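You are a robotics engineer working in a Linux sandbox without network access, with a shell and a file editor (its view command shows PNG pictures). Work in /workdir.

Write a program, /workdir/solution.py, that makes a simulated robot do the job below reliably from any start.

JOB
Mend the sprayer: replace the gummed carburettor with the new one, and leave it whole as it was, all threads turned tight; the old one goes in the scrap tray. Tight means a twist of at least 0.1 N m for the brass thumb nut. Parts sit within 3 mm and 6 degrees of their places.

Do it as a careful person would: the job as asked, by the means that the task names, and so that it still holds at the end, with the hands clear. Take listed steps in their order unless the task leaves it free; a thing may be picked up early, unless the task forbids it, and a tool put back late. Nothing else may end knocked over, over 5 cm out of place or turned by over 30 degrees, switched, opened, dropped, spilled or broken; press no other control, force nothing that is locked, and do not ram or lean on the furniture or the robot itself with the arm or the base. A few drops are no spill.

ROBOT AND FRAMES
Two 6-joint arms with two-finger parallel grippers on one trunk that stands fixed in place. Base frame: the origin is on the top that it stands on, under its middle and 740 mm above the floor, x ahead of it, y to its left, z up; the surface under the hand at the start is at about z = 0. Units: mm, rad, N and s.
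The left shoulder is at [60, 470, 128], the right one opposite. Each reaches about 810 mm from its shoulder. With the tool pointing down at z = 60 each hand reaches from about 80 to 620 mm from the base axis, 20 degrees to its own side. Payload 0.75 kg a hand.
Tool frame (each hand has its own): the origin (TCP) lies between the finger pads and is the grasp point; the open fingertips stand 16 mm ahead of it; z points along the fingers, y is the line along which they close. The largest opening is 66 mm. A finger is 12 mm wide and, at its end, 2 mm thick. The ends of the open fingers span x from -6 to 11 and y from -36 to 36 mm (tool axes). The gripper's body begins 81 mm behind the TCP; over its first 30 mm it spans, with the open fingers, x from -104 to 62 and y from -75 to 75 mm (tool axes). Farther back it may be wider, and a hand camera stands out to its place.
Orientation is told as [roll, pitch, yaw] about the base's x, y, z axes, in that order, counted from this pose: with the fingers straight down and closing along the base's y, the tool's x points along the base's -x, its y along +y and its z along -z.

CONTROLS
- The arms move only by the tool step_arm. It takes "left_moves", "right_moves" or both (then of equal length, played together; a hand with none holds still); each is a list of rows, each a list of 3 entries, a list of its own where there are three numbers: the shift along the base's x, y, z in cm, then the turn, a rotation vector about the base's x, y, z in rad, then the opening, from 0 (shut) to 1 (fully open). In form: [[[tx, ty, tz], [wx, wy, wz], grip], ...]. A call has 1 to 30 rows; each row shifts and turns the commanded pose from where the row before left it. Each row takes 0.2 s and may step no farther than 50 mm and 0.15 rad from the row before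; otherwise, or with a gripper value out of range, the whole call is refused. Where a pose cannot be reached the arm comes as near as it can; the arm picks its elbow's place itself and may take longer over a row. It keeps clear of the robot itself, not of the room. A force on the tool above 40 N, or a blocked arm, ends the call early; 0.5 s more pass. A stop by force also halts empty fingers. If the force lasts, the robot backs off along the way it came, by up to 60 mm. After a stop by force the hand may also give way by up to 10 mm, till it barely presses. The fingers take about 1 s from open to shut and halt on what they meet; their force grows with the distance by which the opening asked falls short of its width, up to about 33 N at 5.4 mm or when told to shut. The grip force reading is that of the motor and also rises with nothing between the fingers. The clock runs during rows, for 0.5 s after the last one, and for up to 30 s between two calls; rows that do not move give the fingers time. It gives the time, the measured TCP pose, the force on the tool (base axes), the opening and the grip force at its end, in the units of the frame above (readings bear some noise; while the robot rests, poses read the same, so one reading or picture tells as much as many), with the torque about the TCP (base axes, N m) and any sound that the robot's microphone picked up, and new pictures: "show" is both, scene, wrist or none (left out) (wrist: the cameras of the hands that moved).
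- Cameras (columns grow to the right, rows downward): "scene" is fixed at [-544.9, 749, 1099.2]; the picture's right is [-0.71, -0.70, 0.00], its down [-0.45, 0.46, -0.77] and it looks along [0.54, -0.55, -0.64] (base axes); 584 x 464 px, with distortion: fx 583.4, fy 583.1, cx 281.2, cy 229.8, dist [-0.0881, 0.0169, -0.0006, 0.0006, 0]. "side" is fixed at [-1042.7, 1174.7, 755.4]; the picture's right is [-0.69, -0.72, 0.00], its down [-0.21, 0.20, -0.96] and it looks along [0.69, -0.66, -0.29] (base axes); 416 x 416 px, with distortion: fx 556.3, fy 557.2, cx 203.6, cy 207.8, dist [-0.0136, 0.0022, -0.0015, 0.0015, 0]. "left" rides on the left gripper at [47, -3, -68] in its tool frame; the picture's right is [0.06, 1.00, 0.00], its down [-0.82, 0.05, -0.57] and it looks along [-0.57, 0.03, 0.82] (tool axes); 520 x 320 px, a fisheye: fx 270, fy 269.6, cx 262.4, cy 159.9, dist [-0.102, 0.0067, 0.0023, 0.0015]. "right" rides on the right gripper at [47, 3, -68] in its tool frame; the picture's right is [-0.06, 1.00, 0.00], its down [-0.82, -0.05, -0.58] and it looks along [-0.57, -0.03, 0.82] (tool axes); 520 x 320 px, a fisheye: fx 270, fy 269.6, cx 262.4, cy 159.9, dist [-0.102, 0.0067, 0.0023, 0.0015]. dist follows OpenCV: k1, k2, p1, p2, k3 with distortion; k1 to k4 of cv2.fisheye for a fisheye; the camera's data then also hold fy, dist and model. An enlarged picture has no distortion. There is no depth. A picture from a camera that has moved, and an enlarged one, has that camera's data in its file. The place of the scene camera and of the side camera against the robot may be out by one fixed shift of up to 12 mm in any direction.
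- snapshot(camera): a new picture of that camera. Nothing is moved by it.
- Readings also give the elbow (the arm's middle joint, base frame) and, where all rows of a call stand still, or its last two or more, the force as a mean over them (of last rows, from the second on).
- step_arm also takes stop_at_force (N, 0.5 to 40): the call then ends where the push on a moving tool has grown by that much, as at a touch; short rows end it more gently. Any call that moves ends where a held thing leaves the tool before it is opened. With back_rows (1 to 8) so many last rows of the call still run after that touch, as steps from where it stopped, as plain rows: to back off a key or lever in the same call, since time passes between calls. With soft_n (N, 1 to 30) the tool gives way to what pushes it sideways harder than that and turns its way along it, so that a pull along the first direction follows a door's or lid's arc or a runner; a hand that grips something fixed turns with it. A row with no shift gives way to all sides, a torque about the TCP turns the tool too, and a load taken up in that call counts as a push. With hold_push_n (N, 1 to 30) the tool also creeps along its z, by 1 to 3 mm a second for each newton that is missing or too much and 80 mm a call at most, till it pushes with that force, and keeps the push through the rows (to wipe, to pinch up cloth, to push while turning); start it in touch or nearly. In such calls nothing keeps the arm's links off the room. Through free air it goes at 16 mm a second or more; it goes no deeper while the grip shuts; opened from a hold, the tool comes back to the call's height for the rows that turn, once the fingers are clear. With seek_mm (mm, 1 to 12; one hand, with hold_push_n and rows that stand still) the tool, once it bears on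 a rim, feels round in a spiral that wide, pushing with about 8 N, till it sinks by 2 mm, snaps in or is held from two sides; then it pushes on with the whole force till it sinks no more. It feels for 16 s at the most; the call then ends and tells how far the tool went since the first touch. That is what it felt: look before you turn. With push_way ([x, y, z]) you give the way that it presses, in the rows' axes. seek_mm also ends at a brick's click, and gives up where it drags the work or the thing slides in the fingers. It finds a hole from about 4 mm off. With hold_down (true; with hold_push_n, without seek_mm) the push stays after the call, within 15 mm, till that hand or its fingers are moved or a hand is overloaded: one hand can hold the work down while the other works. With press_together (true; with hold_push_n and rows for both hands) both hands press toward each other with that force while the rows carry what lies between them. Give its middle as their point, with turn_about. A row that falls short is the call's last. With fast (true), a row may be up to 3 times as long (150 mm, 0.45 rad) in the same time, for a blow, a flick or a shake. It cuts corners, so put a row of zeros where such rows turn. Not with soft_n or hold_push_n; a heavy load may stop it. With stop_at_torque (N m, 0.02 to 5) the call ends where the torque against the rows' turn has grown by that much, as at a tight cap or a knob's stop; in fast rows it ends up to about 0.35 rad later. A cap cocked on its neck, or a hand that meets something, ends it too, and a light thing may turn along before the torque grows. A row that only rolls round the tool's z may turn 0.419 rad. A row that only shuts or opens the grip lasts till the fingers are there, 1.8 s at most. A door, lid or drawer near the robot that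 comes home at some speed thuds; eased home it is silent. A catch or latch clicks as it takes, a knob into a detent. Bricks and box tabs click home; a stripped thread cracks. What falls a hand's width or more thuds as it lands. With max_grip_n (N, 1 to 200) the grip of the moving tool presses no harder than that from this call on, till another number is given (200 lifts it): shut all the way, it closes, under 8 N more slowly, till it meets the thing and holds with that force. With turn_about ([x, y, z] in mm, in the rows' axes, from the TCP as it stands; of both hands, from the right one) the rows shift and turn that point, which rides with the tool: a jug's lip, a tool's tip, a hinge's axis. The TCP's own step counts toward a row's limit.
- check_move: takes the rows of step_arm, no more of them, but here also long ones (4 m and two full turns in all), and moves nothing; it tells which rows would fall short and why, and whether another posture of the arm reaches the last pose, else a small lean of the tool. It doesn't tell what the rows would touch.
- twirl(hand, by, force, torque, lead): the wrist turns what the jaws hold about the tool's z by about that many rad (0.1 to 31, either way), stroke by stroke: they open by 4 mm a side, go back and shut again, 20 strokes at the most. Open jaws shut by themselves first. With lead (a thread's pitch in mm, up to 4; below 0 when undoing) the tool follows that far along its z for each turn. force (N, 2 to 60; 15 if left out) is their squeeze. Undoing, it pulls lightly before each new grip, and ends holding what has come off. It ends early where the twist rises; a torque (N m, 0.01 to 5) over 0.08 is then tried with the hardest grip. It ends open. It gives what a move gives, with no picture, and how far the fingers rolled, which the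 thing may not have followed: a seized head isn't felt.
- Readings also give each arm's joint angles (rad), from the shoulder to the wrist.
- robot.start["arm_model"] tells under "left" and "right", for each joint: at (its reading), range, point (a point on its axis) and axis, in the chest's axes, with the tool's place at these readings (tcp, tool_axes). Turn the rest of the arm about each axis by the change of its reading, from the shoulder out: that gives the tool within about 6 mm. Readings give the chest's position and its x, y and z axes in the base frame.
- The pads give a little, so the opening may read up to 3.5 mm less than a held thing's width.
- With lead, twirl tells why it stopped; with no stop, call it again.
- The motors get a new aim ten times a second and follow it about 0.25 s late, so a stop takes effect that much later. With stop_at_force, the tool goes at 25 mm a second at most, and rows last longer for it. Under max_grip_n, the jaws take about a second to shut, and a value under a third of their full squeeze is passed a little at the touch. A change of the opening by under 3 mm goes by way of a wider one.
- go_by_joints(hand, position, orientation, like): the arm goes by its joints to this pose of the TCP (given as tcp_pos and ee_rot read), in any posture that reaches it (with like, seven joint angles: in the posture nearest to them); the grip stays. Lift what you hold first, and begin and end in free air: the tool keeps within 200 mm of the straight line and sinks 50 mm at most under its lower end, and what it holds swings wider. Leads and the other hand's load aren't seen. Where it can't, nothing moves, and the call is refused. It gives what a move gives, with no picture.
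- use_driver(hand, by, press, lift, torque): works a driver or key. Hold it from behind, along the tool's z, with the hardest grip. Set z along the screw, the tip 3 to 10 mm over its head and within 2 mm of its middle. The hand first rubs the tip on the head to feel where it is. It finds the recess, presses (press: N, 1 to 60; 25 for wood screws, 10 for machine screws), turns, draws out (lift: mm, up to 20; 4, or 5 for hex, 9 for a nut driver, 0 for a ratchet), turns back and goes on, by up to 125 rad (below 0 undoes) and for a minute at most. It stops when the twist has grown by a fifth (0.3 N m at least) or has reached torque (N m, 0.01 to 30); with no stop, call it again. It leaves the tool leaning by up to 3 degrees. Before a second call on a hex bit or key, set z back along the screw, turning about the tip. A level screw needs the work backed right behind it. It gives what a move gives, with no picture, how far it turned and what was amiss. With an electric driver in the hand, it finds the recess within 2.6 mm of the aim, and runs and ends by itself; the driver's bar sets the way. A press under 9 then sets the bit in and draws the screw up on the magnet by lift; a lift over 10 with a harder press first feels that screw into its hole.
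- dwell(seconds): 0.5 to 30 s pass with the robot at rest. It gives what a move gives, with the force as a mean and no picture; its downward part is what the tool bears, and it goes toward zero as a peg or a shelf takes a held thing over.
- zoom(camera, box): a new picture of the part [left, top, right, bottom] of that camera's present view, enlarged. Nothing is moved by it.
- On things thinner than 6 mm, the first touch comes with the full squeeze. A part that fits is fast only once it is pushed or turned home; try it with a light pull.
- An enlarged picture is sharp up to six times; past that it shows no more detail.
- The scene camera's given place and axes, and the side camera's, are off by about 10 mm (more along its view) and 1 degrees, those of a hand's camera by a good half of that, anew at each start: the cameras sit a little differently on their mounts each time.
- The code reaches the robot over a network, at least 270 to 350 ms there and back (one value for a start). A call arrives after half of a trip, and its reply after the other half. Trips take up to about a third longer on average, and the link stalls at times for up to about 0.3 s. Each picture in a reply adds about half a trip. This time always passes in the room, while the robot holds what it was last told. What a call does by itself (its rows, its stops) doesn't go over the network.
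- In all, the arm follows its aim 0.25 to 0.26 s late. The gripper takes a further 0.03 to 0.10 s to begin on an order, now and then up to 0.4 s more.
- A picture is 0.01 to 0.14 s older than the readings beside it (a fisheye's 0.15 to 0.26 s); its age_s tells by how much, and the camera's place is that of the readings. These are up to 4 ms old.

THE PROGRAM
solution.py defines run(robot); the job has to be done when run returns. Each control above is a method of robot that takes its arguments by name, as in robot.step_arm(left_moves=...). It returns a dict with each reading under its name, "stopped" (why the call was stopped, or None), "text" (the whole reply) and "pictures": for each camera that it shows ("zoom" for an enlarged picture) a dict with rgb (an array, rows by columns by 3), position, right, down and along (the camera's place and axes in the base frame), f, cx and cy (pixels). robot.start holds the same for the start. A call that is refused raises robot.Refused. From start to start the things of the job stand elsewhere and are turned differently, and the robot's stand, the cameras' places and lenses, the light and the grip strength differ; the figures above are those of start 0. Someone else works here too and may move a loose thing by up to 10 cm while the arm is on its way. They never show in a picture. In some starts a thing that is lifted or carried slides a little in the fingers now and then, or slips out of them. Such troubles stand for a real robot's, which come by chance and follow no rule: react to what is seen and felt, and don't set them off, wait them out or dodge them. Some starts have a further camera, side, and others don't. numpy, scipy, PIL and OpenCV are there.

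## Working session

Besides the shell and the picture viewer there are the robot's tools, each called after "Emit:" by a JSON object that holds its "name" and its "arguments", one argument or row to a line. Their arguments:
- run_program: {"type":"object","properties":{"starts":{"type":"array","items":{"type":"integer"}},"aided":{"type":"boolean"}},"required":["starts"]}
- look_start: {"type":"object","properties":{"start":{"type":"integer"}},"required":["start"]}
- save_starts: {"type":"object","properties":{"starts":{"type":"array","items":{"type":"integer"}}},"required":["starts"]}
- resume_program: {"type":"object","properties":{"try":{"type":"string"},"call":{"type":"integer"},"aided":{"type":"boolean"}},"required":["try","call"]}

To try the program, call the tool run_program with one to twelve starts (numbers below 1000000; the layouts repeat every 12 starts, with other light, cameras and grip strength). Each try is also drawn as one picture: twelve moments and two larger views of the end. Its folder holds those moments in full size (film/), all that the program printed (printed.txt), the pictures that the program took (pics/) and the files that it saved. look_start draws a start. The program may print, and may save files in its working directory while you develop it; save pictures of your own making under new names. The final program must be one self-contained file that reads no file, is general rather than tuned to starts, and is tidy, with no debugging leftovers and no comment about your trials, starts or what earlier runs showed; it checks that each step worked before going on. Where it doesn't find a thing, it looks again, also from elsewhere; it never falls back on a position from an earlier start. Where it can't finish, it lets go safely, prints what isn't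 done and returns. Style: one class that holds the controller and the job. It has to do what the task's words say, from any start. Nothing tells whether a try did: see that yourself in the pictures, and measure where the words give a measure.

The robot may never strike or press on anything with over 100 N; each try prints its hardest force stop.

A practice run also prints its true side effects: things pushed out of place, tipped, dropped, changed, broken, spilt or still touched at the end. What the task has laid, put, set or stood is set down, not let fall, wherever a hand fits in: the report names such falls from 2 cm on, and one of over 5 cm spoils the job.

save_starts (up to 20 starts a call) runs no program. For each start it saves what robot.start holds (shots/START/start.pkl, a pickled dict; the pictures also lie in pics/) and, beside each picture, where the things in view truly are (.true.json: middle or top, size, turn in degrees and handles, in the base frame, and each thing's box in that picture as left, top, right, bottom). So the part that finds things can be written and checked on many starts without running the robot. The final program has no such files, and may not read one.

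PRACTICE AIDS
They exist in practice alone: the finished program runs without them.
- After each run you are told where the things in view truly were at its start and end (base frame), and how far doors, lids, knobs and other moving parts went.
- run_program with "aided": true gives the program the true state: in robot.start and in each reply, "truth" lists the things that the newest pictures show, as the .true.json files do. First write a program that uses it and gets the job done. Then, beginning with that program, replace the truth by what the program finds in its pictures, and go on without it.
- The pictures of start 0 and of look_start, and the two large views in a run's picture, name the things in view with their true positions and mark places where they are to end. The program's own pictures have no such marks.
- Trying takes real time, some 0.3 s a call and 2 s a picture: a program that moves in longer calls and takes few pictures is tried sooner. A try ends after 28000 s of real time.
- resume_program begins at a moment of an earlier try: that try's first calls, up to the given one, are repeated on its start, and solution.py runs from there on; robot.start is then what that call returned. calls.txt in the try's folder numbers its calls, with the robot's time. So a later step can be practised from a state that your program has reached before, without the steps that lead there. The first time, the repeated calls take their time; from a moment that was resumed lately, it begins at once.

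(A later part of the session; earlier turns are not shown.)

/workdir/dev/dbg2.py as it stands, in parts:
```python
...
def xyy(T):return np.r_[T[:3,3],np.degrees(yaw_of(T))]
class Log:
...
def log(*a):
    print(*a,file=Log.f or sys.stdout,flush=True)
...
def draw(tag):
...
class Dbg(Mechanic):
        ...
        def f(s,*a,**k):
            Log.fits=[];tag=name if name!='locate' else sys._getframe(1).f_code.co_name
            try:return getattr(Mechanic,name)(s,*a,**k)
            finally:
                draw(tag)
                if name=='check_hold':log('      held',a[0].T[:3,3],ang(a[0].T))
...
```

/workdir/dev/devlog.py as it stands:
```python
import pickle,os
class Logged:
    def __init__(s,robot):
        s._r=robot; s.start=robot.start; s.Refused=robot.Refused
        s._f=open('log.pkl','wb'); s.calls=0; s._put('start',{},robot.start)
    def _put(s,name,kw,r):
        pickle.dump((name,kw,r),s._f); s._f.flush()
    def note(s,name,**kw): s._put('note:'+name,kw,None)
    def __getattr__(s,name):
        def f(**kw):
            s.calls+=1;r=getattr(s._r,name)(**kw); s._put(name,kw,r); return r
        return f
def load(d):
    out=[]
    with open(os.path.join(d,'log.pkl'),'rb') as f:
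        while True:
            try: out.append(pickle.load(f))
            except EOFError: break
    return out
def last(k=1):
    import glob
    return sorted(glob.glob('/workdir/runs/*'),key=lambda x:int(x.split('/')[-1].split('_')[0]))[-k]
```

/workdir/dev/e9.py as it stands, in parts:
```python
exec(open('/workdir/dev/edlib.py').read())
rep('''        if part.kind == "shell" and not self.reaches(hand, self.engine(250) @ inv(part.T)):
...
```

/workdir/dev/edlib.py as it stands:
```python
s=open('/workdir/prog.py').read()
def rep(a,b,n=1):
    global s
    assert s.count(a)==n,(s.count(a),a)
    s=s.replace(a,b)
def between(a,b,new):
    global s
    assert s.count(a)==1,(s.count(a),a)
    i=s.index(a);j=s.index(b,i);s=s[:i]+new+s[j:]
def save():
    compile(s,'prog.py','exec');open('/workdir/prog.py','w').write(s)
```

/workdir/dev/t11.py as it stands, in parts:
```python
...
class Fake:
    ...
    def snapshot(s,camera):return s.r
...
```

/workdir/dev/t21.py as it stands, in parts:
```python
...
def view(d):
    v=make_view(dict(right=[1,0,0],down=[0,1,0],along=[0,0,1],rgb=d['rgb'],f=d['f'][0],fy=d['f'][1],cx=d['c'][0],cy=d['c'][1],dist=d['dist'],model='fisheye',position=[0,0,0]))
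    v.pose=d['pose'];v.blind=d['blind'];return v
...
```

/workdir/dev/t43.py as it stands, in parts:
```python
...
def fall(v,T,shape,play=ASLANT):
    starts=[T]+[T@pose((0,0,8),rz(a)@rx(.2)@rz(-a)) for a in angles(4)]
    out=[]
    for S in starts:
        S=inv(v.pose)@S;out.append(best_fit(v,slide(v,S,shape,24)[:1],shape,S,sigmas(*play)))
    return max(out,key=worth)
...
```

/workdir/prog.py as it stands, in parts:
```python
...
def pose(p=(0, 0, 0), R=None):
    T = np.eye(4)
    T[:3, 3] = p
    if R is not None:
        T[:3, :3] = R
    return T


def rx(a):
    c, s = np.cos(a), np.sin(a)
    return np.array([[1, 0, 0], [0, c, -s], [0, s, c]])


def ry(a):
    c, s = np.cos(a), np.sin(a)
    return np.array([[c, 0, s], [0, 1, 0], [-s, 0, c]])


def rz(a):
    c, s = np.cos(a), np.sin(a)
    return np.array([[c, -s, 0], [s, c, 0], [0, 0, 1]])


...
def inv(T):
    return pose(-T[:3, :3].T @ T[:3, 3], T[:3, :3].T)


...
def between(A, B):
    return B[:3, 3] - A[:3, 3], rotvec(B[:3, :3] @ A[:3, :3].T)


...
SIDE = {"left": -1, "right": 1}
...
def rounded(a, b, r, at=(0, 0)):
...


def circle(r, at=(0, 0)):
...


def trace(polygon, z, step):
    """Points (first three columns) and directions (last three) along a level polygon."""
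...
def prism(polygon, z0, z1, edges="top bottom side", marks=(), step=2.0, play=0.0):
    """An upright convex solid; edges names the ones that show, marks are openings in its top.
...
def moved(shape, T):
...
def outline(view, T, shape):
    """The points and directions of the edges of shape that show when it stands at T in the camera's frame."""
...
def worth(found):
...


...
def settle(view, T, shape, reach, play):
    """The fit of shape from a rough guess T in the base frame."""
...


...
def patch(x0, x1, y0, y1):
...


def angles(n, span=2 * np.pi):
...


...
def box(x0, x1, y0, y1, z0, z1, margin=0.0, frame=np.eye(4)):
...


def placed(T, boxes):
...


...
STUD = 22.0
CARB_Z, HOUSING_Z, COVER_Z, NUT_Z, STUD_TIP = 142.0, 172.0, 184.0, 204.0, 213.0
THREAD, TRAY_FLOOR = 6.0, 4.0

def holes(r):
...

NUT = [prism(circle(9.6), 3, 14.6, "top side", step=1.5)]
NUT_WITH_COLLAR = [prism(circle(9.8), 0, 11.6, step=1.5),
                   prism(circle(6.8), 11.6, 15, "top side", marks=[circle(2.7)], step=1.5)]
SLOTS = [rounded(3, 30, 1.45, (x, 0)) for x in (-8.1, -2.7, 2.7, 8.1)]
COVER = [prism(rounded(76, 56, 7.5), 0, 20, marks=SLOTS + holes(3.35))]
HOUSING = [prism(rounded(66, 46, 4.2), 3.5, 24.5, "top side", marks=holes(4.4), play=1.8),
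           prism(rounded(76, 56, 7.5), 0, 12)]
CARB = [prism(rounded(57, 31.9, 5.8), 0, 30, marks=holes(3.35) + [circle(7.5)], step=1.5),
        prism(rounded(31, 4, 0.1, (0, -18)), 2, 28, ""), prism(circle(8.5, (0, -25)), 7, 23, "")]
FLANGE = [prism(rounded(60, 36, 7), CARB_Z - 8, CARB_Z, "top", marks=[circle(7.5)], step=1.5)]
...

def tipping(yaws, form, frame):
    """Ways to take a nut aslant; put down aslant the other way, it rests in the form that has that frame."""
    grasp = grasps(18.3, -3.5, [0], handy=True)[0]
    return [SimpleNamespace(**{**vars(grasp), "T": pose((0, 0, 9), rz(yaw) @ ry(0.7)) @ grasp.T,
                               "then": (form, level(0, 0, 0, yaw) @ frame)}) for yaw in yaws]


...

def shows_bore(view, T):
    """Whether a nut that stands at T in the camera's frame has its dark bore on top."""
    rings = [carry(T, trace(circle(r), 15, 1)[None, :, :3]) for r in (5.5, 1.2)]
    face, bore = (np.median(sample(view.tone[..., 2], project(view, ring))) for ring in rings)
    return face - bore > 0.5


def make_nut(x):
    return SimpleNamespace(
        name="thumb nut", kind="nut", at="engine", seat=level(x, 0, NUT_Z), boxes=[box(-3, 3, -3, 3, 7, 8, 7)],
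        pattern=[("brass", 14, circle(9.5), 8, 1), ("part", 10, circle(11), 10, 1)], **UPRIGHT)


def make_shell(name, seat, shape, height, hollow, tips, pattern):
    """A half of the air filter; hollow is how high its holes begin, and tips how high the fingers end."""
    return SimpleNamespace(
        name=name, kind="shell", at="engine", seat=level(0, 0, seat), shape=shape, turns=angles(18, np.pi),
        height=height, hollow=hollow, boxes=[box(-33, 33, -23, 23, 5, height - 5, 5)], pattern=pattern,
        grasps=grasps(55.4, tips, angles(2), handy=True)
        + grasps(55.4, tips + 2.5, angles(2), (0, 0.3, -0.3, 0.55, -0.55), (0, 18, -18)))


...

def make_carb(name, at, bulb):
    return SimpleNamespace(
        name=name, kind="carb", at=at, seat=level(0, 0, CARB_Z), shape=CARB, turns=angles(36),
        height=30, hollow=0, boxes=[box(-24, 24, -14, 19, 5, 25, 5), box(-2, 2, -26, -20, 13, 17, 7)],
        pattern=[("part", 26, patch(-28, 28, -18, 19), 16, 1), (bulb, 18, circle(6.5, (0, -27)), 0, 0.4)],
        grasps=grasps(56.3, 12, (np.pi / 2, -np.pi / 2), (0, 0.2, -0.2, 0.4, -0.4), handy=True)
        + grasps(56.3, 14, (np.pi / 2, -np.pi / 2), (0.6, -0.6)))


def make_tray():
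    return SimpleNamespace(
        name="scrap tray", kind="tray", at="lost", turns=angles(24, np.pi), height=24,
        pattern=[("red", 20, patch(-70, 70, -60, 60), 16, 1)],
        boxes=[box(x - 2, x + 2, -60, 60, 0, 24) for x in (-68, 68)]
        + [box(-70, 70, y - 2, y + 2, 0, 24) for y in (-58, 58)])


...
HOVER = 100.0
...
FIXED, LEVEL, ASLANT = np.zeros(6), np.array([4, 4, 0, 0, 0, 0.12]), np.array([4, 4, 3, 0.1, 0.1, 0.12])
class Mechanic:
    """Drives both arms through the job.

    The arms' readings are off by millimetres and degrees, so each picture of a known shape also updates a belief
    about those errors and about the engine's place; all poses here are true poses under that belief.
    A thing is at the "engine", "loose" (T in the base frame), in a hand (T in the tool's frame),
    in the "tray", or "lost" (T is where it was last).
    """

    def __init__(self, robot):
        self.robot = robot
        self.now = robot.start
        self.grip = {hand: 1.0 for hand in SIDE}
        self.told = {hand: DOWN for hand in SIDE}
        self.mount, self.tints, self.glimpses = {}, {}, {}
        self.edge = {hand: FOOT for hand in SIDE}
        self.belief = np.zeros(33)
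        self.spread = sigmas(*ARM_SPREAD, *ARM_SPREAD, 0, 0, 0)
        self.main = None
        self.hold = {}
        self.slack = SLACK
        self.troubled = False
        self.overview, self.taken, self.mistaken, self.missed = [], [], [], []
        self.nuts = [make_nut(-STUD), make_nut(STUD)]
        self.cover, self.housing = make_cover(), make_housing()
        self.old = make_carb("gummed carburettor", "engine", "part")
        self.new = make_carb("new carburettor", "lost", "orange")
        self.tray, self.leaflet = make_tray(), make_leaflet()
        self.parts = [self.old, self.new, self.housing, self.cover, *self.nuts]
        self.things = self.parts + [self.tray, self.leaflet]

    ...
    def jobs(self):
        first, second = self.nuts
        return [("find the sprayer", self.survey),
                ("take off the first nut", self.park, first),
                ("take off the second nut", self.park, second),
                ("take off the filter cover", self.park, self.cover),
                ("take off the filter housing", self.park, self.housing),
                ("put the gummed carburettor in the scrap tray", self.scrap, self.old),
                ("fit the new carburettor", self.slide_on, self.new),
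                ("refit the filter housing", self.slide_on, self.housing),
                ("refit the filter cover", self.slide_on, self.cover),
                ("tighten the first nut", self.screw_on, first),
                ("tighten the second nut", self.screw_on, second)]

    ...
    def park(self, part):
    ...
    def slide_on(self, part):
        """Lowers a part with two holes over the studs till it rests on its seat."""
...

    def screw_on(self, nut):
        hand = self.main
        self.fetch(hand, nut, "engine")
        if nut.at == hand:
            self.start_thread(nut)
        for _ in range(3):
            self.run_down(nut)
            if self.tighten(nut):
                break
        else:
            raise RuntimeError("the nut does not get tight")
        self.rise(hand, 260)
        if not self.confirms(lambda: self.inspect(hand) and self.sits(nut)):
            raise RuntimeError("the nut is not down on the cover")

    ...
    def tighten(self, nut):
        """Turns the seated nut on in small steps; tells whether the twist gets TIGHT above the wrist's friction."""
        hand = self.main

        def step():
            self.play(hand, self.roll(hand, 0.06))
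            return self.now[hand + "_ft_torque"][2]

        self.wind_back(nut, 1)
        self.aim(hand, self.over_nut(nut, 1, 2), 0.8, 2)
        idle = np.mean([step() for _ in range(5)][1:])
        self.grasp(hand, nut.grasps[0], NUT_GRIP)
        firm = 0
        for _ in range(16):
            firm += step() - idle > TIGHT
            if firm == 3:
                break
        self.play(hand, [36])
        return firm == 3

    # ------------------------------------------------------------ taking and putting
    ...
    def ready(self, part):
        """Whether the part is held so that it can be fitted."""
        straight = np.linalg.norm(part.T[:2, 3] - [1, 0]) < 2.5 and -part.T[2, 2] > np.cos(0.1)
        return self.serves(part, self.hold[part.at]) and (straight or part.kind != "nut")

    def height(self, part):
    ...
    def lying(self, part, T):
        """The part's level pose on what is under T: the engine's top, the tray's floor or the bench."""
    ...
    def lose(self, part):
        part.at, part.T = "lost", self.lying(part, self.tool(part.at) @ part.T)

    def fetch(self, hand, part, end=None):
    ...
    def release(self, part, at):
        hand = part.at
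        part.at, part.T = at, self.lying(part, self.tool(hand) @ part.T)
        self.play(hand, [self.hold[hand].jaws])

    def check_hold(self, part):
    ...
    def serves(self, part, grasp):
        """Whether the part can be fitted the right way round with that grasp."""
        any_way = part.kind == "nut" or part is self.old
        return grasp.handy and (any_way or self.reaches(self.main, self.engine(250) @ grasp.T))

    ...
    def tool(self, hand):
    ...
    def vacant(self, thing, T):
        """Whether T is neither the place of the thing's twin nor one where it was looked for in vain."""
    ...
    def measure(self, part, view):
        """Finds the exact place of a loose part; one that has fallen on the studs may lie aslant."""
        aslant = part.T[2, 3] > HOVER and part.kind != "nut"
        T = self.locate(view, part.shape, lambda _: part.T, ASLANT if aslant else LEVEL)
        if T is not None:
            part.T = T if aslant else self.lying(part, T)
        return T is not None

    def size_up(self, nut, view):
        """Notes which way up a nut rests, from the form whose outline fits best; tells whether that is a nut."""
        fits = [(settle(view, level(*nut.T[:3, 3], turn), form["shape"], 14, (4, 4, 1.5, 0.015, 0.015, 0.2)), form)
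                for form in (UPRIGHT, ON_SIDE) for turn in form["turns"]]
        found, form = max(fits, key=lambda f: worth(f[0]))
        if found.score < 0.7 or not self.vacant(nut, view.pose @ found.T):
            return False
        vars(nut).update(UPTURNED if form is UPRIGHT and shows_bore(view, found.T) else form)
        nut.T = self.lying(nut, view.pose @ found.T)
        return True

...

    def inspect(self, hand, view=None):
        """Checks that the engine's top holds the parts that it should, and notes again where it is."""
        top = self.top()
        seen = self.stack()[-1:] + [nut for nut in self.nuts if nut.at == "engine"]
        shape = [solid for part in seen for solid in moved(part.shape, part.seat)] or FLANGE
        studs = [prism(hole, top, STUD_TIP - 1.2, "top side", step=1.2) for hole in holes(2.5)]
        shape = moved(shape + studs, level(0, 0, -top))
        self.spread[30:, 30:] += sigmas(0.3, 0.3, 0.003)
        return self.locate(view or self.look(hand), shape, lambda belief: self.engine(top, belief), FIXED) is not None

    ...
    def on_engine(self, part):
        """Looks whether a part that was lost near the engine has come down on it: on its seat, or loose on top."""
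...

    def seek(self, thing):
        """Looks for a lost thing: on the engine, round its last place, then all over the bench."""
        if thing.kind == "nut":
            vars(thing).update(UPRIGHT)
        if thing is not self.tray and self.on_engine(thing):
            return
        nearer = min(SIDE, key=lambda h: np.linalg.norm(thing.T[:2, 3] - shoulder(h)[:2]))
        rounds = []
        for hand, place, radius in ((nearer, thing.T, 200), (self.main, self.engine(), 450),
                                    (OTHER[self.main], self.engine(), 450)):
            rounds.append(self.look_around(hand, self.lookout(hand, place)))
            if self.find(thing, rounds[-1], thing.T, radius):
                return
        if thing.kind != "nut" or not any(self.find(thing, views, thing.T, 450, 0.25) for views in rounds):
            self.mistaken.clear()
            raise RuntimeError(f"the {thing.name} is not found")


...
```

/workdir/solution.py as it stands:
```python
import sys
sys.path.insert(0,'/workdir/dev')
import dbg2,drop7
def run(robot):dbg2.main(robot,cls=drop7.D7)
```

```bash
cd /workdir && cp prog.py dev/prog_v10.py && cat > dev/e10.py <<'E'
exec(open('/workdir/dev/edlib.py').read())
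rep('''CARB_Z, HOUSING_Z, COVER_Z, NUT_Z, STUD_TIP = 142.0, 172.0, 184.0, 204.0, 213.0
''','''CARB_Z, HOUSING_Z, FOAM_Z, COVER_Z, NUT_Z, STUD_TIP = 142.0, 172.0, 175.5, 184.0, 204.0, 213.0
''')
rep('''NUT = [prism(circle(9.6)''','''def tub(height, floor, marks):
    """A half of the air filter, open side up; only its floor, which has the marks, hides anything."""
    base = prism(rounded(76, 56, 7.5), 0, floor, "bottom", marks)
    rims = [trace(rim, height, 2.0) for rim in (rounded(76, 56, 7.5), rounded(70, 50, 4.5))]
    base.lines = np.concatenate([base.lines] + rims)
    return [base]


NUT = [prism(circle(9.6)''')
rep('''HOUSING = [prism(''','''FOAM = [prism(rounded(66, 46, 4.2), 0, 21, "top side", marks=holes(4.4))]
HOUSING = [prism(''')
between('def tipping(yaws','def shows_bore','''def tipping(width, at, yaws, form, frame):
    """Ways to take a part aslant at a point; put down aslant the other way, it rests in the form with that frame."""
    grasp = grasps(width, -3.5, [0], handy=True)[0]
    return [SimpleNamespace(**{**vars(grasp), "T": turn @ pose(at, ry(0.7)) @ grasp.T, "then": (form, turn @ frame)})
            for turn in (level(0, 0, 0, yaw) for yaw in yaws)]


def nut_forms():
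    """The ways in which a nut can rest: upright, on its side with its cap toward +x, and upside down.

    A form's stances are the poses from which its outline is tried.
    """
    to_side, to_upright = pose((-9.3, 0, 6), ry(np.pi / 2)), pose((-9, 0, 9.3), ry(np.pi / 2))
    upright = dict(shape=NUT, turns=[0.0], stances=[pose()], height=15,
                   grasps=grasps(18.3, 4, angles(12), handy=True, back=1) + grasps(18.3, 5, angles(12), (0.4, -0.4)))
    side = dict(shape=moved(NUT_WITH_COLLAR, inv(to_side)), turns=angles(24), height=19,
                stances=[level(0, 0, 0, turn) for turn in angles(24)],
                grasps=tipping(18.3, (0, 0, 9), [0], upright, to_upright) + grasps(18.3, 5, angles(2), (0, 0.4, -0.4)))
    upturned = dict(upright, shape=moved(NUT, level(0, 0, -3)),
                    grasps=tipping(18.3, (0, 0, 9), angles(12), side, to_side)
                    + grasps(18.3, 4, angles(12), (0, 0.4, -0.4)))
    return upright, side, upturned


UPRIGHT, ON_SIDE, UPTURNED = nut_forms()


''')
rep('''        pattern=[("brass", 14, circle(9.5), 8, 1), ("part", 10, circle(11), 10, 1)], **UPRIGHT)''',
'''        pattern=[("brass", 14, circle(9.5), 8, 1), ("part", 10, circle(11), 10, 1)],
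        fallen=False, forms=[UPRIGHT, ON_SIDE], **UPRIGHT)''')
between('def make_shell(','def make_carb(','''def flat_form(shape, height, width, tips, pattern):
    """A part of the air filter that lies flat, or leans on something; tips is how high the fingers end."""
    return dict(shape=shape, height=height, pattern=pattern, boxes=[box(-33, 33, -23, 23, 5, height - 5, 5)],
                stances=[pose()] + [pose((0, 0, 8), rz(a) @ rx(0.2) @ rz(-a)) for a in angles(4)],
                grasps=grasps(width, tips, angles(2), handy=True)
                + grasps(width, tips + 2.5, angles(2), (0, 0.3, -0.3, 0.55, -0.55), (0, 18, -18)))


def make_shell(name, at, seat, hollow, forms):
    """A part of the air filter; hollow is how high its holes begin."""
    return SimpleNamespace(name=name, kind="shell", at=at, seat=level(0, 0, seat), hollow=hollow,
                           turns=angles(18, np.pi), fallen=False, forms=forms, **forms[0])


def make_cover():
    """The cover can rest upright, on its end with its top toward +x, and upside down."""
    to_end, to_upright = pose((-38, 0, 10), ry(np.pi / 2)), pose((-10, 0, 38), ry(np.pi / 2))
    pattern = [("part", 17, patch(-38, 38, -28, 28), 14, 1), ("brass", 20, patch(-30, 30, -20, 20), 0, -0.3)]
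    upright = flat_form(COVER, 20, 55.4, 4.5, pattern)
    end = dict(shape=moved(COVER, to_upright), height=76, boxes=placed(to_upright, upright["boxes"]),
               stances=[pose()], grasps=tipping(55.4, (0, 0, 60), [0], upright, to_upright))
    upturned = dict(upright, shape=tub(20, 2, SLOTS + holes(3.35)),
                    grasps=tipping(55.4, (22, 0, 10), angles(2), end, to_end) + upright["grasps"][2:])
    return make_shell("filter cover", "engine", COVER_Z, 12.5, [upright, end, upturned])


def make_housing():
    pattern = [("part", 16, patch(-38, 38, -28, 28), 14, 0.5), ("brass", 23, patch(-33, 33, -23, 23), 12, 1)]
    return make_shell("filter housing", "engine", HOUSING_Z, 0, [flat_form(HOUSING, 24.5, 55.4, 1, pattern)])


def make_foam():
    pattern = [("brass", 23, patch(-33, 33, -23, 23), 12, 1)]
    return make_shell("filter foam", "housing", FOAM_Z, 0, [flat_form(FOAM, 21, 45.4, 11, pattern)])


EMPTY_HOUSING = flat_form(tub(12, 3.5, holes(3.35) + [circle(7.5)]), 12, 55.4, 1,
                          [("part", 10, patch(-38, 38, -28, 28), 14, 1)])


''')
rep('''seat=level(0, 0, CARB_Z), shape=CARB, turns=angles(36),
''','''seat=level(0, 0, CARB_Z), shape=CARB, turns=angles(36), fallen=False, forms=[],
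''')
rep('''turns=angles(24, np.pi), height=24,
''','''turns=angles(24, np.pi), height=24, forms=[],
''')
rep('''    in the "tray", or "lost" (T is where it was last).
''','''    in the "tray", or "lost" (T is where it was last). The foam rides in the "housing" unless that has had a fall.
''')
rep('''        self.troubled = False
        self.overview''','''        self.troubled = self.spilt = False
        self.overview''')
rep('''        self.cover, self.housing = make_cover(), make_housing()
''','''        self.cover, self.foam, self.housing = make_cover(), make_foam(), make_housing()
''')
rep('''[self.old, self.new, self.housing, self.cover, *self.nuts]''','''[self.old, self.new, self.housing, self.foam, self.cover, *self.nuts]''')
rep('''                ("refit the filter cover"''','''                ("refit the filter foam", self.refit_foam),
                ("refit the filter cover"''')
rep('''    def screw_on(self, nut):''','''    def refit_foam(self):
        if self.foam.at != "housing":
            self.slide_on(self.foam)

    def screw_on(self, nut):''')
rep('''        straight = np.linalg.norm(part.T[:2, 3] - [1, 0]) < 2.5 and -part.T[2, 2] > np.cos(0.1)
        return self.serves(part, self.hold[part.at]) and (straight or part.kind != "nut")
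''','''        grasp = self.hold[part.at]
        straight = np.linalg.norm(part.T[:2, 3] - [1, 0]) < 2.5 and -part.T[2, 2] > np.cos(0.1)
        return self.serves(part, grasp) and not grasp.then and (straight or part.kind != "nut")
''')
rep('''        part.at, part.T = "lost", self.lying(part, self.tool(part.at) @ part.T)
''','''        part.at, part.T, part.fallen = "lost", self.lying(part, self.tool(part.at) @ part.T), True
''')
rep('''        for _ in range(16):
            if part.at == "lost":
                self.seek(part)
            if part.at == end or (part.at == hand and self.ready(part)):
                return
            if part.at in SIDE:
''','''        for _ in range(28):
            if part.at == end or (part.at == hand and self.ready(part)):
                return
            if part is self.housing and self.spilt:
                self.park(self.foam)
                self.spilt = False
            elif part.at == "lost":
                self.seek(part)
            elif part.at in SIDE:
''')
rep('''        hand = part.at
        if self.height(part) > HOVER:
''','''        hand = part.at
        part.fallen = bool(self.hold[hand].then)
        if self.height(part) > HOVER:
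''')
rep('''        any_way = part.kind == "nut" or part is self.old
''','''        any_way = part.kind == "nut" or part is self.old or bool(grasp.then)
''')
rep('''one that has fallen on the studs may lie aslant."""
        aslant = part.T[2, 3] > HOVER and part.kind != "nut"
''','''one that has fallen may lie aslant."""
        aslant = (part.fallen or part.T[2, 3] > HOVER) and part.kind != "nut"
''')
between('    def size_up(','    def inspect(','''    def size_up(self, part, view):
        """Notes which way up a part rests, from the form whose outline fits best; tells whether it fits well."""
        small = part.kind == "nut"
        reach, play = (14, (4, 4, 1.5, 0.015, 0.015, 0.2)) if small else (24, ASLANT)
        fits = [(settle(view, part.T @ stance, form["shape"], reach, play), form)
                for form in part.forms for stance in form["stances"]]
        found, form = max(fits, key=lambda f: worth(f[0]))
        T = view.pose @ found.T
        if found.score < 0.7 or not self.vacant(part, T):
            return False
        vars(part).update(UPTURNED if form is UPRIGHT and shows_bore(view, found.T) else form)
        part.T = self.lying(part, T) if small else T
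        return True

    def recognise(self, part, view, near):
        """Whether a loose part shows near that place, by its colours and then by its outline."""
        floor = near[2, 3]
        unsure = part.kind == "nut" or (part.fallen and part.kind == "shell")
        guesses = [near] if floor + part.height > 60 else []
        sightings = self.sightings(part, [view], near, 45 if floor > HOVER else 130, 0.2, floor)
        for T in guesses + [self.lying(part, T) for T in sightings]:
            part.T = T
            if (not unsure or self.size_up(part, view)) and self.measure(part, view):
                part.at = "loose"
                return True
        part.at, part.T = "lost", near
        return False

''')
rep('''        shape = [solid for part in seen for solid in moved(part.shape, part.seat)] or FLANGE
''','''        shape = [solid for part in seen for solid in moved(part.shape, part.seat)] or FLANGE
        if seen and seen[0] is self.foam:
            shape = moved(HOUSING, self.housing.seat)
''')
rep('''        if thing.kind == "nut":
            vars(thing).update(UPRIGHT)
        if thing is not self.tray and self.on_engine(thing):
            return
''','''        vars(thing).update(*thing.forms[:1])
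        if thing is not self.tray and self.on_engine(thing):
            return
        if thing is self.housing and thing.fallen and self.foam.at == "housing":
            return self.part_with_foam()
''')
rep('''    def seek(self, thing):''','''    def part_with_foam(self):
        """A fall can throw the foam out of the housing, so from then on each is handled on its own, foam first."""
        self.foam.at, self.foam.T, self.foam.fallen = "lost", self.housing.T, True
        self.housing.forms, self.spilt = [EMPTY_HOUSING], True

    def seek(self, thing):''')
save()
E
python dev/e10.py && python -c "import prog" && awk 'length>120{print FILENAME":"FNR}' prog.py
cat > dev/drop8.py <<'E'
# lets cover and housing go on their way to the bench, and lets the program do the rest
import dbg2,zlib
from dbg2 import *
class D8(Dbg):
    armed=None
    def truth(s,keys):
        out={}
        for c in ('scene','left','right'):
            for e in s.robot.snapshot(camera=c)['truth']:
                for key in keys:
                    if key in e['name']:out[key]=(e['centre'],e['yaw'],e['tilt'])
        return out
    def set_down(s,p,spot):
        if p.name in('filter cover','filter housing') and not getattr(p,'dropped',0):s.armed=p
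        return Dbg.set_down(s,p,spot)
    def play(s,h,moves,**o):
        if s.armed and len(moves)>6 and s.armed.at==h and sys._getframe(1).f_code.co_name=='follow':
            p=s.armed;s.armed=None;p.dropped=1
            rng=np.random.default_rng(zlib.crc32(str(s.robot.start['left_tcp_pos']).encode()+p.name.encode()))
            k=int(len(moves)*(rng.uniform(.5,.8) if p is s.cover else rng.uniform(.3,.6)))
            try:Dbg.play(s,h,moves[:k]+[66]+moves[k:],**o)
            finally:
                s.robot.dwell(seconds=2)
                t='DROP %d/%d %s'%(k,len(moves),s.truth(['cover'] if p is s.cover else ['housing','foam']));print(t);log(t)
            return False
        return Dbg.play(s,h,moves,**o)
    def size_up(s,p,v):
        Log.fits=[];r=Dbg.size_up(s,p,v);draw('size_up');log('      form',p.name,r,[i for i,f in enumerate(p.forms) if f['shape'] is p.shape],xyy(p.T),'tilt %.0f'%np.degrees(np.arccos(min(p.T[2,2],1))));return r
    def jobs(s):return Dbg.jobs(s)[:10]
E
sed -i 's/drop7/drop8/g;s/D7/D8/' solution.py
```

```text
(no output)
```

Emit:
{"name": "run_program", "arguments": {
  "starts": [388,393,395],
  "aided": true
}}

```text
start 388: the program ran to its end; ended at 889 s after 550 calls; force stops 0; side effects: none; picture: runs/046_start388/film.png
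truly, at the start (base frame, mm): new carburettor middle [208.0, -155.0, 16.0], turned -162.0 degrees; cream filter housing middle [145.0, -40.0, 178.0], turned -90.0 degrees; black filter cover middle [145.0, -40.0, 194.0], turned -90.0 degrees; brass thumb nut middle [145.0, -18.0, 211.0], turned -90.0 degrees; brass thumb nut middle [145.0, -62.0, 211.0], turned -90.0 degrees; gummed carburettor middle [140.0, -40.0, 157.0], turned -90.0 degrees; scrap tray top [39.0, -201.0, 4.0], turned -112.0 degrees; scrap tray middle [39.0, -201.0, 12.0], turned -112.0 degrees
truly, at the end (base frame, mm): new carburettor middle [208.0, -155.0, 16.0], turned -161.0 degrees; cream filter housing middle [239.0, -204.0, 6.0], turned -142.0 degrees; yellow filter foam middle [278.0, -324.0, 11.0], turned -179.0 degrees; black filter cover middle [411.0, -295.0, 10.0], turned -148.0 degrees; brass thumb nut middle [306.0, -236.0, 7.0], turned -42.0 degrees; brass thumb nut middle [186.0, -281.0, 8.0], turned -38.0 degrees; gummed carburettor middle [140.0, -40.0, 157.0], turned -90.0 degrees; scrap tray top [39.0, -201.0, 4.0], turned -112.0 degrees; carburettor leaflet middle [402.0, 81.0, 133.0], turned -85.0 degrees
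DROP 13/22 {'cover': ([354.0, -242.0, 18.0], -139.0, 16)}
Trying to take off the filter cover: the filter cover has left the fingers
DROP 7/21 {'housing': ([243.0, -201.0, 6.0], -142.0, 0), 'foam': ([241.0, -202.0, 15.0], -142.0, 0)}
Trying to take off the filter housing: the filter housing has left the fingers
Trying to take off the filter housing: there is no room for a hand at the filter foam
Trying to take off the filter housing: there is no room for a hand at the filter foam
Trying to take off the filter housing: there is no room for a hand at the filter foam
Trying to take off the filter housing: the filter foam is not found
Trying to take off the filter housing: there is no room for a hand at the filter foam
Trying to take off the filter housing: there is no room for a hand at the filter housing
Trying to take off the filter housing: there is no room for a hand at the filter housing
Not done: take off the filter housing; put the gummed carburettor in the scrap tray; fit the new carburettor; refit the filter housing; refit the filter foam; refit the filter cover

start 393: the program ran to its end; ended at 427 s after 227 calls; force stops 0; side effects: none; picture: runs/046_start393/film.png
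truly, at the start (base frame, mm): new carburettor middle [277.0, 192.0, 15.0], turned -44.0 degrees; cream filter housing middle [155.0, 40.0, 178.0], turned 90.0 degrees; black filter cover middle [155.0, 40.0, 194.0], turned 90.0 degrees; brass thumb nut middle [155.0, 18.0, 211.0], turned 90.0 degrees; brass thumb nut middle [155.0, 62.0, 211.0], turned 90.0 degrees; gummed carburettor middle [159.0, 40.0, 157.0], turned 90.0 degrees; scrap tray top [235.0, 390.0, 4.0], turned 90.0 degrees; scrap tray middle [235.0, 390.0, 12.0], turned 90.0 degrees
truly, at the end (base frame, mm): new carburettor middle [277.0, 192.0, 15.0], turned -44.0 degrees; cream filter housing middle [155.0, 40.0, 178.0], turned 90.0 degrees; yellow filter foam middle [155.0, 40.0, 187.0], turned 90.0 degrees; black filter cover middle [108.0, 155.0, 15.0], turned -7.0 degrees; brass thumb nut middle [155.0, 234.0, 8.0], turned -161.0 degrees; brass thumb nut middle [9.0, 207.0, 8.0], turned -102.0 degrees; gummed carburettor middle [160.0, 40.0, 157.0], turned 90.0 degrees; scrap tray top [235.0, 390.0, 4.0], turned 90.0 degrees; scrap tray middle [235.0, 390.0, 12.0], turned 90.0 degrees
DROP 11/22 {'cover': ([108.0, 155.0, 15.0], -7.0, 171)}
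Trying to take off the filter cover: the filter cover has left the fingers
Trying to take off the filter cover: there is no room for a hand at the filter cover
Trying to take off the filter cover: there is no room for a hand at the filter cover
Trying to take off the filter cover: there is no free way for the hand
Trying to take off the filter cover: there is no free way for the hand
Trying to take off the filter cover: there is no free way for the hand
Trying to take off the filter cover: there is no free way for the hand
Trying to take off the filter cover: there is no free way for the hand
Not done: take off the filter cover; take off the filter housing; put the gummed carburettor in the scrap tray; fit the new carburettor; refit the filter housing; refit the filter foam; refit the filter cover

start 395: the program ran to its end; ended at 1764 s after 942 calls; force stops 0; side effects: none; picture: runs/046_start395/film.png
truly, at the start (base frame, mm): new carburettor middle [222.0, -207.0, 15.0], turned -18.0 degrees; cream filter housing middle [145.0, -40.0, 178.0], turned -90.0 degrees; black filter cover middle [145.0, -40.0, 194.0], turned -90.0 degrees; brass thumb nut middle [145.0, -18.0, 211.0], turned -90.0 degrees; brass thumb nut middle [145.0, -62.0, 211.0], turned -90.0 degrees; gummed carburettor middle [140.0, -40.0, 157.0], turned -90.0 degrees; scrap tray top [19.0, -224.0, 4.0], turned -179.0 degrees
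truly, at the end (base frame, mm): new carburettor middle [140.0, -41.0, 157.0], turned -90.0 degrees; cream filter housing middle [145.0, -41.0, 178.0], turned -89.0 degrees; black filter cover middle [145.0, -41.0, 194.0], turned -89.0 degrees; brass thumb nut middle [338.0, -234.0, 8.0], turned 84.0 degrees; brass thumb nut middle [281.0, -342.0, 8.0], turned -39.0 degrees; gummed carburettor middle [16.0, -230.0, 19.0], turned -29.0 degrees; scrap tray top [19.0, -224.0, 4.0], turned -179.0 degrees; carburettor leaflet middle [439.0, 86.0, 133.0], turned -109.0 degrees
DROP 15/22 {'cover': ([412.0, -304.0, 10.0], -144.0, 180)}
Trying to take off the filter cover: the filter cover has left the fingers
Trying to take off the filter cover: the filter cover cannot be got hold of
Trying to take off the filter cover: the filter cover is not found
DROP 5/19 {'housing': ([164.0, -369.0, 6.0], 66.0, 0), 'foam': ([152.0, -225.0, 11.0], 104.0, 180)}
Trying to take off the filter housing: the filter housing has left the fingers
The sprayer is mended.
```

```bash
cd /workdir; f=runs/046_start395/trace.txt; n=$(grep -n DROP $f | head -1 | cut -d: -f1); tail -n +$n $f | grep -v "look_around\|TRUTH" | grep "fit \|form\|search\|RECOVER\|DROP\|==\|grasp\|release" | cut -c1-130 | head -120
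```

```text
DROP 15/22 {'cover': ([412.0, -304.0, 10.0], -144.0, 180)}
RECOVER [('gummed carburettor', 'engine'), ('new carburettor', 'loose'), ('filter housing', 'engine'), ('filter foam', 'housing'),
    search 6 part 0.71 [ 413.5 -305.8    0.    40. ] 0.2s next 0.43
    search 1 part 0.77 [ 411.  -305.8    0.    40. ] 0.1s next 0.48
    fit 18 size_up 0.90 doubt 0.9 [-2.1  0.  -0.7] [-1.5  0.3 -4.7]
      form filter cover True [2] [ 412.7 -304.4   -0.7 -144.7] tilt 1
    fit 19 measure 0.90 doubt 0.0 [-0. -0. -0.] [-0.1  0.  -0. ]
    search 1 part 0.81 [ 412.7 -304.4   -0.7   40. ] 0.1s next 0.51
    fit 20 size_up 0.86 doubt 0.7 [ 0.7 -0.3 -1.2] [-1.2  0.4 -4.8]
      form filter cover True [2] [ 412.  -304.6   -1.2 -144.8] tilt 1
    fit 21 measure 0.87 doubt 0.0 [ 0.  -0.  -0.1] [-0.1 -0.  -0. ]
    fit 22 measure 0.90 doubt 0.1 [0.7 0.4 0.1] [-1.  -1.6  0. ]
    fit 23 check_hold 1.00 doubt 0.9 [ 0.2  1.2 -0.1] [ 0.9  0.  -0.1]
    fit 24 check_hold 0.94 doubt 2.1 [ 0.3  1.9 -0.2] [ 1.4  0.1 -0.2]
    search 1 part 0.52 [ 176.6 -286.9    0.    90. ] 0.1s next 0.43
    fit 25 size_up 0.58 doubt 0.5 [ 1.3  0.5 -1.5] [ 0.4 -0.7 -2.6]
      form filter cover False [1] [ 174.1 -281.9    0.   149.8] tilt 0
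    fit 26 size_up 0.20 doubt 5.3 [ 8.4 -3.  -0.2] [-1.1  2.7  0.2]
      form filter cover False [1] [ 176.6 -286.9    0.    90. ] tilt 0
    fit 27 size_up 0.31 doubt 5.4 [-6.4  2.6 -0.4] [-5.2 -5.9  4.7]
      form filter cover False [1] [ 166.6 -264.4    0.   130. ] tilt 0
    fit 28 size_up 0.70 doubt 5.8 [-0.1 -4.8 -0.4] [4.8 8.1 7.3]
      form filter cover True [1] [ 202.3 -293.3   -0.4  147.7] tilt 9
    fit 29 measure 0.78 doubt 0.0 [-0.   0.3 -0.1] [-1.   0.1 -0. ]
    search 1 part 0.53 [ 174.7 -288.6   -0.4   90. ] 0.1s next 0.43
    fit 30 size_up 0.35 doubt 0.2 [-0.1  1.   0. ] [-2.2 -0.4 -0.2]
      form filter cover False [1] [ 202.2 -293.6   -0.4  147.6] tilt 9
    fit 31 size_up 0.30 doubt 15.2 [15.3  1.  -0.1] [-3.9 -0.3  1.1]
      form filter cover False [1] [ 174.7 -288.6    0.    90. ] tilt 0
    fit 32 size_up 0.71 doubt 1.1 [ 0.4  0.2 -0. ] [-0.5 -0.5  7.1]
      form filter cover True [1] [ 156.8 -271.    -0.   147.1] tilt 1
    fit 33 measure 0.71 doubt 0.0 [ 0.   0.1 -0. ] [-0.2  0.   0. ]
    search 1 part 0.53 [ 184.2 -291.    -0.    90. ] 0.1s next 0.43
    fit 34 size_up 0.71 doubt 29.8 [-21.4  -1.1  -0.3] [0.1 6.2 0.1]
      form filter cover True [1] [ 175.3 -281.7   -0.4  147.1] tilt 6
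    fit 35 measure 0.75 doubt 1.2 [-0.1  0.6 -0.7] [ 0.6 -6.  -0. ]
    search 1 part 0.53 [ 180.1 -289.8   -1.2   90. ] 0.1s next 0.44
    fit 36 size_up 0.57 doubt 0.2 [ 1.   1.2 -0.7] [ 0.4 -0.2 -0.5]
      form filter cover False [1] [ 175.1 -282.3   -1.2  147.1] tilt 0
    fit 37 size_up 0.19 doubt 6.5 [ 9.8 -1.5  0.4] [-1.6  2.   0.7]
      form filter cover False [1] [ 180.1 -289.8    0.    90. ] tilt 0
    fit 38 size_up 0.46 doubt 5.3 [-9.1  0.5  0.1] [-0.7 -0.6  1. ]
      form filter cover False [1] [ 165.1 -269.8    0.   130. ] tilt 0
    fit 39 size_up 0.68 doubt 2.9 [ 0.3 -1.6 -0.1] [ 0.5  9.  -2.9]
      form filter cover False [1] [ 205.1 -294.8    0.   150. ] tilt 0
    fit 40 size_up 0.21 doubt 4.4 [-4.5 -2.3  0.1] [ 6.  -6.9 -3.3]
      form filter cover False [1] [ 155.1 -292.3    0.   180. ] tilt 0
    search 6 part 0.48 [ 167.6 -289.8    0.    90. ] 0.3s next 0.39
    search 1 part 0.60 [ 197.6 -289.8    0.    60. ] 0.2s next 0.51
    fit 41 size_up 0.37 doubt 5.5 [6.  6.5 0.6] [ 0.2  3.5 -3. ]
      form filter cover False [0] [ 197.6 -289.8    0.    60. ] tilt 0
    fit 42 size_up 0.36 doubt 2.4 [ 1.3  5.  -0.3] [ 0.3 -0.1  5.9]
      form filter cover False [0] [ 182.6 -309.8    0.    50. ] tilt 0
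    fit 43 size_up 0.28 doubt 5.3 [4.6 5.3 1. ] [2.5 8.  0.2]
      form filter cover False [0] [ 210.1 -267.3    0.    60. ] tilt 0
    search 6 part 0.49 [ 162.6 -289.8    0.    70. ] 0.3s next 0.38
    search 1 part 0.56 [ 162.6 -267.3    0.    50. ] 0.1s next 0.49
    fit 44 size_up 0.39 doubt 2.1 [2.7 1.1 0.4] [-0.   6.5  3.9]
      form filter cover False [0] [ 162.6 -267.3    0.    50. ] tilt 0
    fit 45 size_up 0.45 doubt 0.2 [-0.2  1.5  0.6] [-0.1 -0.1  0.4]
      form filter cover False [0] [ 152.6 -289.8    0.    70. ] tilt 0
    fit 46 size_up 0.33 doubt 4.7 [2.5 3.5 1.5] [-3.1  9.  -4.9]
      form filter cover False [0] [ 182.6 -252.3    0.    40. ] tilt 0
    search 6 part 0.46 [ 180.1 -297.3    0.    70. ] 0.3s next 0.41
    search 1 part 0.60 [ 205.1 -282.3    0.    30. ] 0.1s next 0.45
    fit 47 size_up 0.24 doubt 5.1 [ 1.1 -8.5  0.1] [-0.2 -1.3 -4.6]
      form filter cover False [0] [ 205.1 -282.3    0.  -150. ] tilt 0
    fit 48 size_up 0.31 doubt 25.7 [17.9 -1.7  0.1] [-5.2 10.9  6.8]
      form filter cover False [0] [ 215.1 -304.8    0.   140. ] tilt 0
    search 6 part 0.46 [ 167.6 -292.3    0.    70. ] 0.3s next 0.40
    search 1 part 0.66 [ 152.6 -287.3    0.    60. ] 0.1s next 0.49
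    fit 49 size_up 0.28 doubt 9.1 [-4.7  9.  -0.7] [-0.2 -8.5  4.4]
      form filter cover False [0] [ 127.6 -287.3    0.  -160. ] tilt 0
    fit 50 size_up 0.22 doubt 6.2 [-1.2 -7.1  2.3] [ 4.2  7.3 -0.4]
      form filter cover False [0] [ 142.6 -309.8    0.  -120. ] tilt 0
    search 6 part 0.48 [ 165.1 -289.8    0.    80. ] 0.3s next 0.38
    search 6 part 0.55 [ 177.6 -309.8    0.   120. ] 0.9s next 0.45
    search 1 part 0.52 [-107.4  -97.3    0.    90. ] 0.1s next 0.49
    fit 51 size_up 0.24 doubt 1.1 [1.8 3.8 0.2] [-0.2  0.7 -0.6]
      form filter cover False [0] [-107.4  -97.3    0.   -90. ] tilt 0
    fit 52 size_up 0.28 doubt 2.6 [-3.1  0.9 -0.8] [ 2.4 -7.3  1.1]
      form filter cover False [0] [-107.4 -144.8    0.   -90. ] tilt 0
    fit 53 size_up 0.23 doubt 9.6 [ 3.4 10.5 -3.2] [-1.   4.4 -3.2]
      form filter cover False [0] [-119.9 -167.3    0.     0. ] tilt 0
    fit 54 size_up 0.13 doubt 0.6 [ 1.7  1.7 -0.3] [-0.6  2.1 -1.3]
      form filter cover False [0] [-117.4 -122.3    0.     0. ] tilt 0
    search 6 part 0.46 [-94.9 -92.3   0.   90. ] 0.3s next 0.46
    search 1 part 0.52 [-107.4  -67.3    0.    90. ] 0.1s next 0.49
    fit 55 size_up 0.35 doubt 3.0 [-2.1  4.1 -0.2] [ 6.  -4.3 -0.4]
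      form filter cover False [0] [-107.4  -67.3    0.   -90. ] tilt 0
    fit 56 size_up 0.26 doubt 1.6 [ 0.9  4.5 -0.9] [ 0.3  2.4 -1.4]
      form filter cover False [0] [-117.4 -127.3    0.     0. ] tilt 0
    fit 57 size_up 0.48 doubt 1.5 [1.3 1.4 0.6] [ 5.6  3.2 -0.7]
      form filter cover False [0] [-107.4  -97.3    0.   -90. ] tilt 0
    fit 58 size_up 0.26 doubt 5.3 [ 1.3 -4.7  4.1] [ 7.9 -1.   0.8]
      form filter cover False [0] [-119.9 -152.3    0.     0. ] tilt 0
    search 6 part 0.53 [-94.9 100.2   0.   90. ] 0.3s next 0.47
    search 1 part 0.52 [-104.9  102.7    0.    90. ] 0.1s next 0.47
    fit 59 size_up 0.24 doubt 0.8 [-0.1  3.5 -0. ] [ 0.7  0.7 -0.3]
      form filter cover False [0] [-104.9  102.7    0.   -90. ] tilt 0
    fit 60 size_up 0.19 doubt 1.6 [-3.   3.8  0.8] [ 0.3  0.5 -0.8]
      form filter cover False [0] [-104.9  127.7    0.   -90. ] tilt 0
    fit 61 size_up 0.18 doubt 1.8 [-0.8  3.8  0.4] [-5.3  0.1 -0.8]
      form filter cover False [0] [-104.9  152.7    0.   -90. ] tilt 0
    fit 62 size_up 0.22 doubt 4.0 [-4.1  4.4  1.6] [-5.5 -4.1 -0.8]
      form filter cover False [0] [-104.9  182.7    0.   -90. ] tilt 0
    search 6 part 0.45 [-87.4  97.7   0.   90. ] 0.3s next 0.44
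    search 1 part 0.54 [-107.4  195.2    0.    90. ] 0.1s next 0.49
    fit 63 size_up 0.26 doubt 1.6 [-1.7  4.4 -0.3] [-2.1 -1.3 -0.4]
      form filter cover False [0] [-107.4  195.2    0.   -90. ] tilt 0
    fit 64 size_up 0.22 doubt 15.7 [  2.1 -11.5   6.3] [-2.2  9.   0.1]
      form filter cover False [0] [-117.4  117.7    0.     0. ] tilt 0
    fit 65 size_up 0.48 doubt 2.6 [2.2 2.2 1.6] [ 3.6  6.5 -0.1]
      form filter cover False [0] [-107.4  140.2    0.   -90. ] tilt 0
    search 6 part 0.45 [-87.4 162.7   0.   90. ] 0.3s next 0.45
    search 1 part 0.52 [-104.9  155.2    0.    90. ] 0.1s next 0.47
    fit 66 size_up 0.21 doubt 2.2 [ 3.5  1.9 -0.3] [ 3.1  5.2 -0.3]
      form filter cover False [0] [-104.9  155.2    0.   -90. ] tilt 0
    fit 67 size_up 0.22 doubt 1.1 [ 2.7  2.2 -0.1] [ 2.9  1.5 -0.2]
      form filter cover False [0] [-104.9  180.2    0.   -90. ] tilt 0
```

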